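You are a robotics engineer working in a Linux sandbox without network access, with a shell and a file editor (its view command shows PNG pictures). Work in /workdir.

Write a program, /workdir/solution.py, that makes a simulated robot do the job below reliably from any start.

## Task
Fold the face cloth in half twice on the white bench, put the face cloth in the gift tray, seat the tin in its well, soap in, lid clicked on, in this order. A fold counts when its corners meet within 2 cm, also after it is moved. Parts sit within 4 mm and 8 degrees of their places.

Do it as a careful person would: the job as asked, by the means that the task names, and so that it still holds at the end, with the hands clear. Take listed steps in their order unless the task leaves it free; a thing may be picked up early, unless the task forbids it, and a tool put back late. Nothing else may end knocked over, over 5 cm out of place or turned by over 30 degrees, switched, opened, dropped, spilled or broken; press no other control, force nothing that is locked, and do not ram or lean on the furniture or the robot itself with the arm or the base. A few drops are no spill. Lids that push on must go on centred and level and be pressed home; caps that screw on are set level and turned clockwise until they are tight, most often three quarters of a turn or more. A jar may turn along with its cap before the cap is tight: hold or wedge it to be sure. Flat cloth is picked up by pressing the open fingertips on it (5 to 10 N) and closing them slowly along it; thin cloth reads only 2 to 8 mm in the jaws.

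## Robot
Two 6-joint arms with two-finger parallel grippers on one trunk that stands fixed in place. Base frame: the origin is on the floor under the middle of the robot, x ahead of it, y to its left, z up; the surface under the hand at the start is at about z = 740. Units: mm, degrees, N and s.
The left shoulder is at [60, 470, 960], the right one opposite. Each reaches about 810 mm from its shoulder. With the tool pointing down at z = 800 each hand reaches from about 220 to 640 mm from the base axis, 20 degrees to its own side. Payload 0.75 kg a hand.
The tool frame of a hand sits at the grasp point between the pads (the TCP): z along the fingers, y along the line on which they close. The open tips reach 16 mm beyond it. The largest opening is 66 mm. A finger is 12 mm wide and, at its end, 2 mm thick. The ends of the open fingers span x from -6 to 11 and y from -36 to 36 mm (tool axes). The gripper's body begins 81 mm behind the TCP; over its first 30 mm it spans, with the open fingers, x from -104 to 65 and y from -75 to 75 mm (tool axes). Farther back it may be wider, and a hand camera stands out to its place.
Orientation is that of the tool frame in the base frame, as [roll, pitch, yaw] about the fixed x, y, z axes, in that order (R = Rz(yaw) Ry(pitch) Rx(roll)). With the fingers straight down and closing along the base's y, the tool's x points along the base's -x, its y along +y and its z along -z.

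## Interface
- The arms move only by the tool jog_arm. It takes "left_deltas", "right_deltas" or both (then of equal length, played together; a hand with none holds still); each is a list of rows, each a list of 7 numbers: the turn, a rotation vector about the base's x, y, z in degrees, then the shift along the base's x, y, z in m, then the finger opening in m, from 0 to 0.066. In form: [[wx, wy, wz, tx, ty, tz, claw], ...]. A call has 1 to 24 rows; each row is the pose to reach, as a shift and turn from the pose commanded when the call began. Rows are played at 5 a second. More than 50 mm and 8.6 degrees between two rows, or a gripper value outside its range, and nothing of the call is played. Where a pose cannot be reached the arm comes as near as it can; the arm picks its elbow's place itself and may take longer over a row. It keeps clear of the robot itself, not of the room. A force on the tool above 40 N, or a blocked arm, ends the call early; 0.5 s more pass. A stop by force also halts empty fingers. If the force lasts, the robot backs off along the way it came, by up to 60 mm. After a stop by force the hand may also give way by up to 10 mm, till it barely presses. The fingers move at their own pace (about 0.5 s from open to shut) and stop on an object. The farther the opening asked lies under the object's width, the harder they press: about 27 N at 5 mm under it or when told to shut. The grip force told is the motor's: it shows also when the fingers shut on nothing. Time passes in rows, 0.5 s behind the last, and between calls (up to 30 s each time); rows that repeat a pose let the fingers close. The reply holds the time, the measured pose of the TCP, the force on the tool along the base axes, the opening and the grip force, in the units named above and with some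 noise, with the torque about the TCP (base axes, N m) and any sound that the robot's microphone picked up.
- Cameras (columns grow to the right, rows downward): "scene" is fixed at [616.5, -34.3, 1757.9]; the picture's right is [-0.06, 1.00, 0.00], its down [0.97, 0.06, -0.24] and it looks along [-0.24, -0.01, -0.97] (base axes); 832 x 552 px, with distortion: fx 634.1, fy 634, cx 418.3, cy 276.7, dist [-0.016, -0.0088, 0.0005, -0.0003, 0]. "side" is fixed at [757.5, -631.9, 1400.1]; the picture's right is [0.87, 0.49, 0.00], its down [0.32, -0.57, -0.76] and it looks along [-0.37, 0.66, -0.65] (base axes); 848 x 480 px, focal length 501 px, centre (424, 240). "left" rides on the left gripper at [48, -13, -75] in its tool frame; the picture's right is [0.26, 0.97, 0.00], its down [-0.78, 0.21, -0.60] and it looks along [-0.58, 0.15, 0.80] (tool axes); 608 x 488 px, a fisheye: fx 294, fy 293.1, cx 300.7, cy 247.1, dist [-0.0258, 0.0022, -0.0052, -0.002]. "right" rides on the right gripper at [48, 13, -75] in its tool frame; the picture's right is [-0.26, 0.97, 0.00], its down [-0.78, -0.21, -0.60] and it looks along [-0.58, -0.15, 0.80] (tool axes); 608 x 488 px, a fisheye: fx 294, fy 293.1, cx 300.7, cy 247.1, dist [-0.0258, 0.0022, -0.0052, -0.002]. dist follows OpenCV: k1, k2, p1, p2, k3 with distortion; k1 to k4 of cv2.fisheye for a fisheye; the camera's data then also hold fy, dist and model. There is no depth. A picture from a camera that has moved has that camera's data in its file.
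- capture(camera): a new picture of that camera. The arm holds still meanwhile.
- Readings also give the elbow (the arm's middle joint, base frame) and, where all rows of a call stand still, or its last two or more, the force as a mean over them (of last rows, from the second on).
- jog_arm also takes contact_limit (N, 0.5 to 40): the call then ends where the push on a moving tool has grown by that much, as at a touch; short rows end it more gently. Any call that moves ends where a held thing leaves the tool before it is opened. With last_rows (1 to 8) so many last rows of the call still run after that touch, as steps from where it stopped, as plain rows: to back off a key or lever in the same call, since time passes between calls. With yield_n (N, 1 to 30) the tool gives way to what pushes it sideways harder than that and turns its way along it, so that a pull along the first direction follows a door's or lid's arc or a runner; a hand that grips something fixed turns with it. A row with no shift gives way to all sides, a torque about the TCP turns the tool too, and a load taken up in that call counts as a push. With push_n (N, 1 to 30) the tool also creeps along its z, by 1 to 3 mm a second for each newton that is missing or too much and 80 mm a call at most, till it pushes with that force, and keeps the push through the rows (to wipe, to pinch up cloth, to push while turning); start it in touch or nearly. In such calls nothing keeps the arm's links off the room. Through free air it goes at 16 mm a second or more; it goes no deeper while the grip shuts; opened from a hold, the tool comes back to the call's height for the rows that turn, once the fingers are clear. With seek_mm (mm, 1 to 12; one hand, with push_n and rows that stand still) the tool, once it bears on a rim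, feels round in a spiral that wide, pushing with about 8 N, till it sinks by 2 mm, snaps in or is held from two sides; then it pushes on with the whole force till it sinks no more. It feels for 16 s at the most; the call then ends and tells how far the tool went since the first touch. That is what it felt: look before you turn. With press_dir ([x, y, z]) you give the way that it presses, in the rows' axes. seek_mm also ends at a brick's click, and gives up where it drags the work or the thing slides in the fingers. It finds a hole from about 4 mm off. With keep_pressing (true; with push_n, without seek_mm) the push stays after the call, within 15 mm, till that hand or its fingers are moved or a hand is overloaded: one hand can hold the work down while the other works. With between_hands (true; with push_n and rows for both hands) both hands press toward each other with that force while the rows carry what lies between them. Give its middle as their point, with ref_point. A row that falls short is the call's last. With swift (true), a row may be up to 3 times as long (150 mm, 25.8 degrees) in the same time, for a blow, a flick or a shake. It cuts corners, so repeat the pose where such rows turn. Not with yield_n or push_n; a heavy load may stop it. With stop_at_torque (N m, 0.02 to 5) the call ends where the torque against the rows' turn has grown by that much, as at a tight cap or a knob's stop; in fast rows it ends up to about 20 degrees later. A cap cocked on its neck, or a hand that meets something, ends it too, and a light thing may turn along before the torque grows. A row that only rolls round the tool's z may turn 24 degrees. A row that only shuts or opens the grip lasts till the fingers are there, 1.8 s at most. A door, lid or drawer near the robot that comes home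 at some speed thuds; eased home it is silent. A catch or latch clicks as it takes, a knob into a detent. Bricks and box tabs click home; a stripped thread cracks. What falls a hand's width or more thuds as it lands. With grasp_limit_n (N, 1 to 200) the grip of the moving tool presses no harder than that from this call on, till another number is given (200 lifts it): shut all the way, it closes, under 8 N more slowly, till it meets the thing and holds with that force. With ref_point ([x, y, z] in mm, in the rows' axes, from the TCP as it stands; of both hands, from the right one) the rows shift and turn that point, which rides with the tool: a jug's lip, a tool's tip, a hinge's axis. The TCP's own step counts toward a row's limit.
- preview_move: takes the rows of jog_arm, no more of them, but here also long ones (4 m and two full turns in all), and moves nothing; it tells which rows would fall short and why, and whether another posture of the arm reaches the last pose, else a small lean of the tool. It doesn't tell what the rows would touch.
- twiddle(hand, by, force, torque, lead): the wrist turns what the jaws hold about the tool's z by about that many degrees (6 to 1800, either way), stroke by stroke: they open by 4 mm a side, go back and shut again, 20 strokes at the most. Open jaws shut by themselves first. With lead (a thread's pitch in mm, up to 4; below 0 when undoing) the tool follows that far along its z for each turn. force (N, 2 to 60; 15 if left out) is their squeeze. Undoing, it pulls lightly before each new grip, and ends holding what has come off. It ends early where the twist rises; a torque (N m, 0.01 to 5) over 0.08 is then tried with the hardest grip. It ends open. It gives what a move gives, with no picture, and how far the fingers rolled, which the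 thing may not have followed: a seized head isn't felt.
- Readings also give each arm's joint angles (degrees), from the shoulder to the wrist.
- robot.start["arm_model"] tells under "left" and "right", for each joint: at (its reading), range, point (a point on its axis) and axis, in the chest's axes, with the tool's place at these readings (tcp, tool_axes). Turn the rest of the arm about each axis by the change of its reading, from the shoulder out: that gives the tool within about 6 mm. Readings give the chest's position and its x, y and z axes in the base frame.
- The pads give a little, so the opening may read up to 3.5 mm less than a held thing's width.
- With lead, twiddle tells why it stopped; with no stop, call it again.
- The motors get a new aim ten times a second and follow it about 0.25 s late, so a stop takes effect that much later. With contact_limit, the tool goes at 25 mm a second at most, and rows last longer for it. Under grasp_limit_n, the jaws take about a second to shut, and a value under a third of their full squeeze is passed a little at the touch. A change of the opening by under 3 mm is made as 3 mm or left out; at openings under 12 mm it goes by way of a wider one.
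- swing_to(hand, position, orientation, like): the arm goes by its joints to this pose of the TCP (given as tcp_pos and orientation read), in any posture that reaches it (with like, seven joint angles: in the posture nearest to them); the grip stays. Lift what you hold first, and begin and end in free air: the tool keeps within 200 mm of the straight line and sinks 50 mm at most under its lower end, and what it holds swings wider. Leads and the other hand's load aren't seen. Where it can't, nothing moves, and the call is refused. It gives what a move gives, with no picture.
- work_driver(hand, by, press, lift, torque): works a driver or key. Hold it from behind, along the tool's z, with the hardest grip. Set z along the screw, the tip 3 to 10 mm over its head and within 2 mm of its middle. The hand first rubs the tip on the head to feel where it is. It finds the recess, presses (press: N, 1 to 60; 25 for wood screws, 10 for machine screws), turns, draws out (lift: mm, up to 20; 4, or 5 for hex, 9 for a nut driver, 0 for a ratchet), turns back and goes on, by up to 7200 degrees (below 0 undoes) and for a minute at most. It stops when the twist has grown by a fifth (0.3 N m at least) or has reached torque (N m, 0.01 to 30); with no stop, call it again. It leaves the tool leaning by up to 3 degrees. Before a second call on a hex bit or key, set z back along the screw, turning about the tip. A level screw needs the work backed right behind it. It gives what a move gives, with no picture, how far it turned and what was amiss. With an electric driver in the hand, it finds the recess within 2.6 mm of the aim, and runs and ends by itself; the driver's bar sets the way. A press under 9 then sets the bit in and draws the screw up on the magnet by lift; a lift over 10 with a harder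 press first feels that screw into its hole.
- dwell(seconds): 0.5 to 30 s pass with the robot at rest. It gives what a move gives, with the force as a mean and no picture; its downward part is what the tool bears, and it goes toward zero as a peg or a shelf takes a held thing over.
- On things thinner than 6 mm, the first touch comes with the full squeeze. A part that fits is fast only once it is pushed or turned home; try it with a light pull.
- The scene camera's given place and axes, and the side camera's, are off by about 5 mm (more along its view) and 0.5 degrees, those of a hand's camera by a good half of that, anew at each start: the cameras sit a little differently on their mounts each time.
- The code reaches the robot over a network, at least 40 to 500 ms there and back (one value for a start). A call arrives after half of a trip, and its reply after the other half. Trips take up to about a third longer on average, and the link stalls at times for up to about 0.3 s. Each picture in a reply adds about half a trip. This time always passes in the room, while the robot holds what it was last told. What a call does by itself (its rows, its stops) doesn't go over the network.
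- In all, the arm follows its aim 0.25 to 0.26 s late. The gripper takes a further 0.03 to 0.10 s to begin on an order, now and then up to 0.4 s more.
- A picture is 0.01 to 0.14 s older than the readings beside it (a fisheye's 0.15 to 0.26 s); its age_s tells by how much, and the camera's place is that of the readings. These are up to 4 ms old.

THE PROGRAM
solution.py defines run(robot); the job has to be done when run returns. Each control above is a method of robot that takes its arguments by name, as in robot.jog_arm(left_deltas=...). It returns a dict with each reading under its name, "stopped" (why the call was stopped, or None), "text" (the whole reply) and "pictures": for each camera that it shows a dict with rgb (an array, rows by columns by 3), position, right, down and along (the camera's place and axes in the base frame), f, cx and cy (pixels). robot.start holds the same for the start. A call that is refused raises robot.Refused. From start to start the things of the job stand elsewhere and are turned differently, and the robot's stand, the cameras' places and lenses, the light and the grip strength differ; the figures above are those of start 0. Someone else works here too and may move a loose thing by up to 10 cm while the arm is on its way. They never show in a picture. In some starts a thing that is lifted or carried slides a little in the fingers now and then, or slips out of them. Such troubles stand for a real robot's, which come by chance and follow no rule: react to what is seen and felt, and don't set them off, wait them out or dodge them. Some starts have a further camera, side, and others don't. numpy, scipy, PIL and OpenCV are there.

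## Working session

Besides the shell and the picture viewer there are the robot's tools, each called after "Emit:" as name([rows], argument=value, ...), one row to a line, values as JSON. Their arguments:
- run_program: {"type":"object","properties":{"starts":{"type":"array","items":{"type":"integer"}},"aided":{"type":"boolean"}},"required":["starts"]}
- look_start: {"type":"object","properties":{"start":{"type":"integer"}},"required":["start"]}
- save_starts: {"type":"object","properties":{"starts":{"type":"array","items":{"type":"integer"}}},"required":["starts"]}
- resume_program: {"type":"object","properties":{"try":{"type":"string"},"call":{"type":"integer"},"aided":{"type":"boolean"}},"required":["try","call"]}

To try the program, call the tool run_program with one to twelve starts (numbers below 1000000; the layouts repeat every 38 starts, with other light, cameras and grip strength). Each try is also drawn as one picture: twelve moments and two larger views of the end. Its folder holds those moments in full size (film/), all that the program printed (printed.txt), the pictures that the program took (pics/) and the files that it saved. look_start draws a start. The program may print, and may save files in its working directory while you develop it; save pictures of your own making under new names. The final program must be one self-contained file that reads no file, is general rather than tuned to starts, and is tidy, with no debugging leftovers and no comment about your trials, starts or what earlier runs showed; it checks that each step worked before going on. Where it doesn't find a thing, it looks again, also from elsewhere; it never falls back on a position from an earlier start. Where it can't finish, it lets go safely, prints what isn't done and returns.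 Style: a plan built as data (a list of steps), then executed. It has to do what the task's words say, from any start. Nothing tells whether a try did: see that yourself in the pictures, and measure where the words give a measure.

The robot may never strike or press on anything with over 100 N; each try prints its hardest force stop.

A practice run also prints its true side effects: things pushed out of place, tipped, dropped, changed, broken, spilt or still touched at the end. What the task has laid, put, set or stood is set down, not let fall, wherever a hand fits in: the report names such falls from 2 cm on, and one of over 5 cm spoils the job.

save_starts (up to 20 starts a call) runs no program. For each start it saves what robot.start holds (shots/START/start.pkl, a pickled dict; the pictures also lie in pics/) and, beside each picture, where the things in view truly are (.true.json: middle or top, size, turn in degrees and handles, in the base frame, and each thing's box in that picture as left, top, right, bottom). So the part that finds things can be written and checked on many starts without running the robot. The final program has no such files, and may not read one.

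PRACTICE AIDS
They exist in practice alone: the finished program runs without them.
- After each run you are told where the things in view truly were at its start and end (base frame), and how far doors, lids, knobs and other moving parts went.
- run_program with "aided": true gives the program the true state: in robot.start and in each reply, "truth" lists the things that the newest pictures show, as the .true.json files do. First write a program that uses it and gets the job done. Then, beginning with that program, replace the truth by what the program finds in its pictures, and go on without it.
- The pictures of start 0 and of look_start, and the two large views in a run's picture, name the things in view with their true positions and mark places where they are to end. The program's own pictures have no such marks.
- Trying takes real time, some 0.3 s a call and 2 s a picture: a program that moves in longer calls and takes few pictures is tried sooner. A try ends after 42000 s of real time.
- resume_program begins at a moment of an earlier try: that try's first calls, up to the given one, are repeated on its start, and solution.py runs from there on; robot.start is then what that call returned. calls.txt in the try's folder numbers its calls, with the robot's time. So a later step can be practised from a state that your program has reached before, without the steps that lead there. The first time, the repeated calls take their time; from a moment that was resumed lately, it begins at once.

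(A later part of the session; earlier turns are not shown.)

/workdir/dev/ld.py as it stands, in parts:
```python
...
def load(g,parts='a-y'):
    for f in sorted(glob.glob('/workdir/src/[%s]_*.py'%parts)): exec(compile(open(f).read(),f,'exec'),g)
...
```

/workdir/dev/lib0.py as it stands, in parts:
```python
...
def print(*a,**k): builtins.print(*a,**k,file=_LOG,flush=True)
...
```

View /workdir/runs/061_start227/film.png

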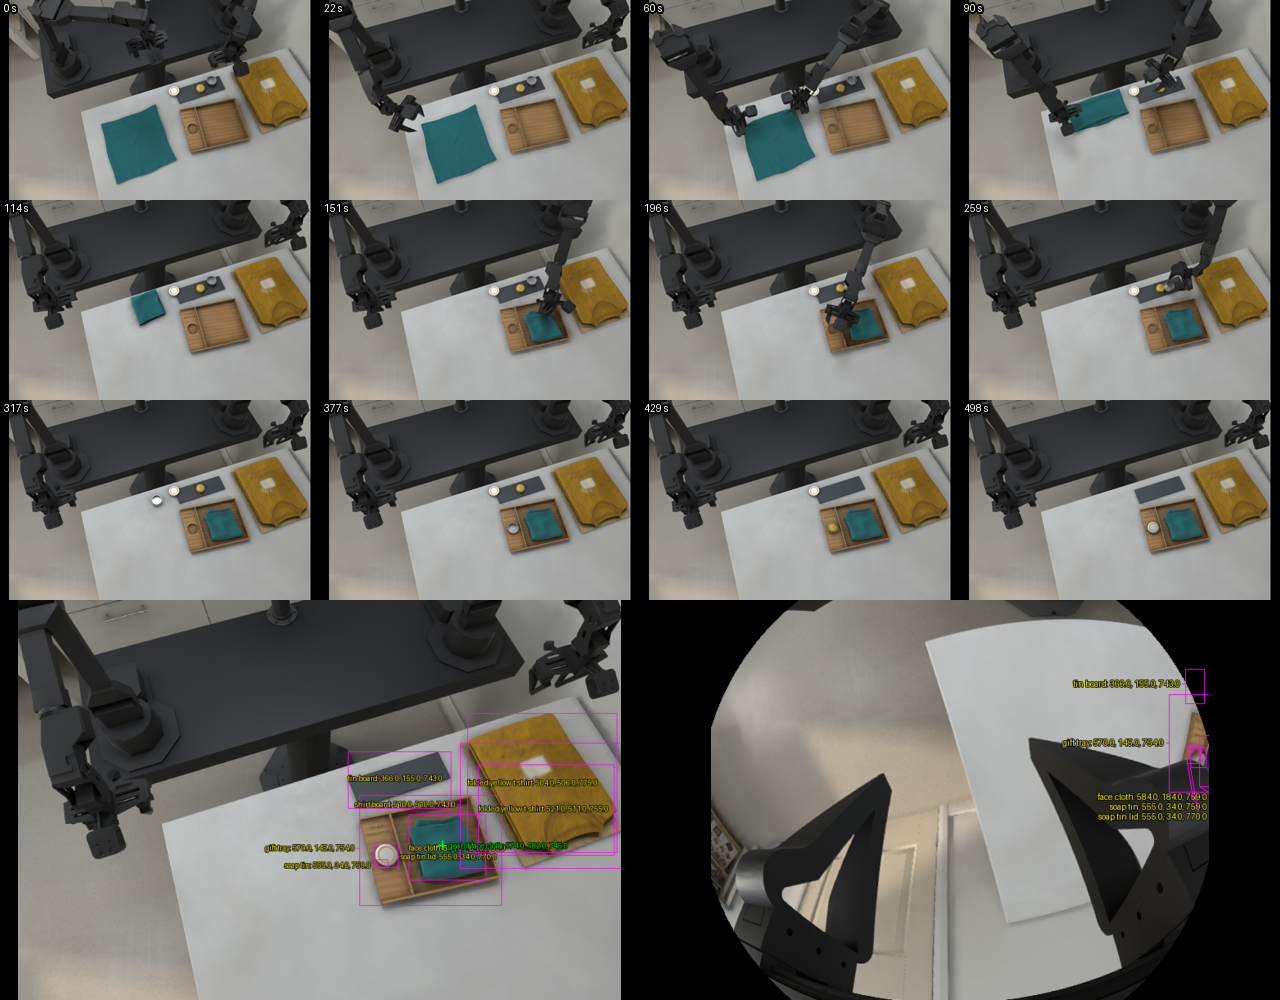

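```bash
cd /workdir; ls runs | grep ^057 | head -3; grep -h "^##" runs/$(ls runs | grep ^057 | head -1)/out.txt | cut -c1-260 | head -30
```

```text
057_start2432
057_start2436
057_start2437
## lift1 [[334.0, -62.0, 770.0], [420.0, -349.0, 782.0], [674.0, -283.0, 743.0], [592.0, 6.0, 743.0]]
## drag [[219.0, 17.0, 871.0], [223.0, -274.0, 869.0], [433.0, -276.0, 743.0], [421.0, 24.0, 743.0]]
## down1 [[379.0, 18.0, 755.0], [401.0, -268.0, 756.0], [434.0, -276.0, 743.0], [420.0, 25.0, 743.0]]
## fold1 [[411.0, 23.0, 759.0], [436.0, -266.0, 753.0], [434.0, -276.0, 743.0], [420.0, 25.0, 743.0]]
## lift2 [[412.0, 7.0, 758.0], [429.0, -255.0, 798.0], [423.0, -274.0, 788.0], [421.0, 9.0, 743.0]]
## aim2 [[412.0, 8.0, 758.0], [414.0, -21.0, 821.0], [414.0, -69.0, 821.0], [421.0, 9.0, 743.0]]
## aim2 [[414.0, 7.0, 756.0], [411.0, -4.0, 786.0], [411.0, -53.0, 793.0], [421.0, 9.0, 743.0]]
## down2 [[414.0, 7.0, 756.0], [412.0, -4.0, 786.0], [411.0, -53.0, 793.0], [421.0, 9.0, 743.0]]
## fold2 [[416.0, 7.0, 749.0], [417.0, 9.0, 755.0], [420.0, -1.0, 761.0], [421.0, 9.0, 743.0]]
## hover3 [[416.0, 7.0, 749.0], [417.0, 9.0, 755.0], [420.0, -1.0, 761.0], [421.0, 9.0, 743.0]]
## touch3 [[415.0, 5.0, 750.0], [417.0, 7.0, 756.0], [417.0, -4.0, 764.0], [420.0, 7.0, 743.0]]
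## under3 [[397.0, -6.0, 755.0], [400.0, -3.0, 759.0], [406.0, -6.0, 777.0], [396.0, -13.0, 744.0]]
## pinch3 [[391.0, -11.0, 759.0], [394.0, -9.0, 763.0], [399.0, -11.0, 779.0], [390.0, -19.0, 748.0]]
## lift3 [[376.0, -33.0, 796.0], [379.0, -31.0, 800.0], [384.0, -32.0, 816.0], [375.0, -40.0, 785.0]]
## hang3 [[331.0, -122.0, 959.0], [331.0, -119.0, 964.0], [330.0, -118.0, 981.0], [333.0, -130.0, 951.0]]
## down3 [[530.0, 292.0, 773.0], [532.0, 295.0, 778.0], [539.0, 295.0, 793.0], [535.0, 292.0, 761.0]]
## open3 [[518.0, 307.0, 759.0], [518.0, 316.0, 768.0], [531.0, 305.0, 783.0], [520.0, 310.0, 754.0]]
## carried [[507.0, 317.0, 754.0], [505.0, 324.0, 759.0], [516.0, 329.0, 766.0], [511.0, 317.0, 748.0]]
```

```bash
cd /workdir; cat dev/hooks.py | cut -c1-220; cat dev/x23.py
```

```text
# ---- dev hooks
import pickle, builtins, sys, traceback, time as _time
np.set_printoptions(precision=1, suppress=True, linewidth=200)
_OUT = open('out.txt', 'w')
def note(*a): builtins.print(*a, file=_OUT, flush=True)
class Spy:
    def __init__(s, robot):
        s.robot, s.start, s.Refused, s.log, s.truth, s.time = robot, robot.start, robot.Refused, [], {}, 0
        s.take(robot.start)
    def take(s, r):
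        tr = r.get('truth')
        if isinstance(tr, dict): tr = tr['things']
        for t in tr or []:
            if 'centre' in t or t['name'] == 'white bench': s.truth[t['name']] = t
        s.time = r.get('time', s.time)
    def __getattr__(s, name):
        def call(**k):
            r = getattr(s.robot, name)(**k); s.take(r)
            s.log.append((name, k, r))
            if name == 'capture': note(len(s.log), 'capture', k['camera'])
            else:
                hs = [h for h in HANDS if h + '_deltas' in k]
                note(len(s.log), name, 't', r.get('time'), {a: b for a, b in k.items() if 'deltas' not in a} or '',
                     *['%s n%d %s F%s w%s' % (h[0], len(k[h + '_deltas']), np.array(r[h + '_tcp_pos']), np.array(r[h + '_force']), r[h + '_grip_width']) for h in hs], r['stopped'] or '')
            return r
        return call
LAYOUTS={(528, -172): 0, (504, -229): 1, (535, -55): 2, (547, -192): 3, (502, -126): 4, (569, -114): 5, (519, -187): 6, (561, -174): 7, (515, -216): 8, (456, -69): 9, (541, -204): 10, (516, -167): 11, (496, -126): 12, (4
def layout():
    c=[t for t in (SPY.start['truth']['things'] if isinstance(SPY.start['truth'],dict) else SPY.start['truth']) if t['name']=='face cloth'][0]['centre']
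    return LAYOUTS[min(LAYOUTS,key=lambda k:abs(k[0]-c[0])+abs(k[1]-c[1]))]
def run(robot):
    global SPY
    SPY = Spy(robot); job = Job(SPY); SPY.job = job; SPY.extra = {}
    try: experiment(job)
    except Exception: builtins.print(traceback.format_exc().split('\n')[-2][-200:]); note(traceback.format_exc())
    finally:
        for e in SPY.log:
            for p in e[2].get('pictures', {}).values(): p.pop('rgb', None)
        cal = {h: (a.offsets, a.shift, a.mount) for h, a in job.rig.arms.items()}
        st = {**SPY.start, "pictures": {c: {k: v for k, v in p.items() if k != "rgb"} for c, p in SPY.start["pictures"].items()}}
        pickle.dump(dict(start=st, log=SPY.log, cal=cal, fixed=job.rig.fixed, tray=job.tray, extra=SPY.extra), open('log.pkl', 'wb'))
def prepare(job):
    calibrate_left(job); t=SPY.truth['gift tray']; SPY.W=job.tray@inverse(frame(level(t['centre'],740),turn(UP*t['yaw']))); SPY.W=frame(job.tray[:3,3]-level(t['centre'],740))
    calibrate_right(job); tcorners(); note('cal',job.rig.right.offsets,job.rig.right.shift,SPY.W[:3,3])
ORDER=[]
def tcorners():
    c=np.array(SPY.truth['face cloth']['own_corners'],float)
    if not ORDER:
        a=np.degrees(np.arctan2(*(c-c.mean(0))[:,[1,0]].T)); ORDER.extend(int(np.argmin(np.abs(wrapped(a-t)))) for t in (135,-135,-45,45))
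    return place(SPY.W,c[ORDER])
def I(a): return ' '.join('%d'%round(x) for x in np.ravel(a))
NAMES={'tin':'soap tin','soap':'round soap','lid':'soap tin lid'}
LOOKS={}; P={}
def probe(job,tag,data=None):
    job=SPY.job; rig=job.rig
    if tag in('spot','hover','gripped','held','well','opened','seated'):
        arm=rig.left; SPY.extra.setdefault('parts',[]).append((tag,len(SPY.log),arm.pose,arm.width,[tuple(d) if isinstance(d,Fit) else d for d in data],dict(SPY.truth)))
        if tag=='well' or NAMES[data[0]] not in SPY.truth: return
        t=SPY.truth['gift tray']; T=SPY.W@frame(level(t['centre'],740),turn(UP*t['yaw']))
        name,f=data[:2]; t=SPY.truth[NAMES[name]]; h={'tin':28,'soap':24,'lid':13}[name]; c=place(SPY.W,t['centre'])
        note('##',tag,name,'true',c,'tilt',t['tilt'],'in tray',place(inverse(T),c+UP*h/2),'tips-top',arm.tips-c-UP*h/2,
             *(['fit-true',place(f.pose,(0,0,-h/2))-c,'tilt %.1f sup %.2f seen %.2f'%(tilt_of(f.pose),f.support,f.seen)] if f else ['nofit'])); return
    for c in LOOKS.get(tag,[]): rig.look(c)
    c=tcorners(); tips={h:a.tips for h,a in rig.arms.items()}
    SPY.extra.setdefault('probe',[]).append((tag,len(SPY.log),c,tips,{h:a.width for h,a in rig.arms.items()},data,SPY.truth['face cloth']['top_z'],dict(P),{h:a.pose for h,a in rig.arms.items()}))
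    note('##',tag,c.round().tolist())
    if tag in('fold2','carried','end'): print(tag[0]+'%d'%np.linalg.norm(c[:,None,:2]-c[:,:2],axis=2).max(),end=' ')
LOOKS.update(pinch3=['left'],down3=['left'],open3=['left'],carried=['left'],down2=['left'])
def experiment(job):
    prepare(job)
    left=carry_out(job,PLAN[2:5])
    if left: print('FAILED',left[0].name)
```

```bash
cd /workdir; cat > dev/t118.py <<'E'
import sys,glob,pickle,numpy as np
np.set_printoptions(precision=1,suppress=True,linewidth=200)
def rows(run):
    for d in sorted(glob.glob('runs/%s_start*'%run)):
        try: L=pickle.load(open(d+'/log.pkl','rb'))
        except Exception as e: continue
        yield d[5:],L
for run in sys.argv[1:]:
    A=[];B=[]
    for name,L in rows(run):
        pr={}
        for p in L['extra'].get('probe',[]): pr.setdefault(p[0],p)
        if 'carried' not in pr: continue
        f=pr['fold2'][2]; c=pr['carried'][2]
        T=L['tray']; a=np.arctan2(T[1,0],T[0,0])+np.pi/2-np.radians(10)   # packet axes in the tray
        R=np.array([[np.cos(a),-np.sin(a),0],[np.sin(a),np.cos(a),0],[0,0,1]])
        cc=(c-c[3])@R; cc=np.c_[cc[:,1],-cc[:,0],cc[:,2]]   # bench axes: x outward of fold 1, y outward of fold 2
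        ff=f-f[3]; A.append(ff[:3].ravel()); B.append(cc[:3].ravel())
        m=lambda q,n:np.linalg.norm(q[:,None,:n]-q[:,:n],axis=2).max()
        print(name,'fold',ff[:3].ravel().round().astype(int),'%d/%d'%(m(f,2),m(f,3)),' tray',cc[:3].ravel().round().astype(int),'%d/%d'%(m(c,2),m(c,3)))
    print('mean fold',np.mean(A,0),'\nsd       ',np.std(A,0),'\nmean tray',np.mean(B,0),'\nsd       ',np.std(B,0))
E
python3 dev/t118.py 057 056; ls runs/061_start224/pics | head -80 | tr '\n' ' '
```

```text
057_start2432 fold [ -5  -2   6  -4   0  12  -1 -10  18] 10/20  tray [-1  4  6  5  8 11 13 -2 18] 15/22
057_start2436 fold [ -7  -2   6   0  -3  12  -1 -12  19] 12/22  tray [ 0 -1  8  4  0 13  9 -9 21] 12/24
057_start2437 fold [-2 -1  6 -5  6 11 -7  2 19] 7/20  tray [ 0  4  7 -7  6 12 -3  5 22] 9/22
057_start2438 fold [-4 -2  6 -4  5 11 -1 -7 19] 12/20  tray [-1  2  8 -5  4 13  1 -7 24] 12/25
057_start2441 fold [ -8  -2   6  -2  -1  12  -1 -13  18] 13/22  tray [ -1   2   8   2   1  14   7 -12  21] 15/25
057_start2443 fold [-6  2  6 -5  7 12 -9  2 21] 9/22  tray [ 1  1  6 -7  5 11 -5  3 22] 8/22
057_start2446 fold [ -4  -1   6   2  -1  12  -2 -11  20] 11/22  tray [ 1  1  6  5  2 12  7 -8 21] 10/23
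057_start2447 fold [-2 -6  6 -7 12  8 -5  1 19] 18/19  tray [ 2 -2  8 -3 13 10  2  1 20] 15/20
057_start2448 fold [-4  1  6 -1  9 11 -3 -4 21] 13/21  tray [ 1 -4  6  4  7 12  2 -6 22] 12/22
057_start2451 fold [-6  0  6  2  4 11 -4 -1 22] 8/22  tray [ 1  1  5 12 13  6 13  9 19] 17/24
057_start2452 fold [ -5   7   6  -5  17  11 -13  14  22] 19/29  tray [ -4   6   5  -6  14  11 -12  10  21] 15/26
057_start2454 fold [-4  1  6 -5  6 12 -8 -2 20] 8/21  tray [-1  2  8 -5  5 13 -5 -4 23] 8/23
mean fold [-4.8 -0.4  6.  -2.8  5.1 11.2 -4.6 -3.4 19.8] 
sd        [1.7 3.  0.  2.9 5.6 1.1 3.8 7.5 1.3] 
mean tray [-0.2  1.4  6.8 -0.1  6.4 11.5  2.4 -1.4 21.2] 
sd        [1.7 2.6 1.2 5.8 4.4 2.  7.5 6.8 1.6]
056_start2394 fold [ -8   2  14 -56 -21  11  -1  -1  23] 59/60  tray [  1   3  10 -45 -17  14   4  -2  34] 51/54
056_start2395 fold [ -2  -1   6  -8   4  11 -14  -6  22] 15/26  tray [ 3  1  8 -1  4 12 -4 -7 24] 11/25
056_start2396 fold [-7  4  6 -3  8 12 -8  4 19] 8/21  tray [ 0  9  5  3 10 11  3  8 21] 10/22
056_start2397 fold [ -3  -2   6  -9   3  11 -16  -7  22] 17/28  tray [ 3  0  7 -3  5 11 -6 -7 27] 12/28
056_start2401 fold [ -6   5   6  -3   3  11 -13   1  21] 13/24  tray [-1  7  4 -2  6 12 -9  1 23] 9/24
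056_start2402 fold [-6  3  5 -6  9 11 -8  3 19] 10/20  tray [-1  3  6 -3  8 13  0 -1 21] 9/21
056_start2404 fold [-10   9   5   6  -3   6   2   1  19] 20/20  tray [-1 10  6 13 -4  3 13  0 13] 19/19
056_start2411 fold [  2   1   6  -9   8  11 -16  -4  19] 18/25  tray [ 2  6  6 -3 10 10 -8 -2 24] 12/25
056_start2412 fold [ -9   6   6 -12  11  11 -22   8  22] 23/32  tray [ -3  10   7  -4  13  12 -10  11  24] 15/28
056_start2414 fold [ -8  10   4  -7  23   8 -18  21  20] 27/34  tray [-1  7  5  0 20  6 -8 20 18] 21/28
056_start2415 fold [-12   6   6   9   1   4  -1   4  18] 21/21  tray [-12   5   8   9   3   0   7   7  16] 21/22
056_start2431 fold [  1   3   6  -6   6  12 -12  -4  18] 14/22  tray [ 1  7  6 -3  9 11 -7 -2 24] 11/25
mean fold [ -5.7   3.8   6.3  -8.7   4.3   9.9 -10.6   1.7  20.2] 
sd        [ 4.1  3.5  2.4 15.4  9.8  2.4  7.2  7.3  1.7] 
mean tray [-0.8  5.7  6.5 -3.2  5.5  9.6 -2.   2.1 22.4] 
sd        [ 3.9  3.2  1.6 13.6  8.7  4.1  7.1  7.5  5.2]
000_left.json 000_left.png 000_right.json 000_right.png 000_scene.json 000_scene.png 000_side.json 000_side.png 002_scene.json 002_scene.png 004_left.json 004_left.png 006_left.json 006_left.png 009_left.json 009_left.png 011_scene.json 011_scene.png 012_scene.json 012_scene.png 014_right.json 014_right.png 016_right.json 016_right.png 019_right.json 019_right.png 021_scene.json 021_scene.png 028_scene.json 028_scene.png 041_scene.json 041_scene.png 045_left.json 045_left.png 046_right.json 046_right.png 048_left.json 048_left.png 049_right.json 049_right.png 054_scene.json 054_scene.png 055_scene.json 055_scene.png 058_scene.json 058_scene.png 066_left.json 066_left.png 068_left.json 068_left.png 074_scene.json 074_scene.png 075_scene.json 075_scene.png 079_scene.json 079_scene.png 089_scene.json 089_scene.png 099_scene.json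 099_scene.png 100_scene.json 100_scene.png 102_left.json 102_left.png 106_left.json 106_left.png 112_left.json 112_left.png 118_left.json 118_left.png 122_left.json 122_left.png 128_left.json 128_left.png 130_scene.json 130_scene.png 132_left.json 132_left.png 137_left.json 137_left.png 
```

```bash
cd /workdir
md5sum solution.py
```

```text
b25f5bcbf3b4cefc5ac74cd90ff79845  solution.py
```

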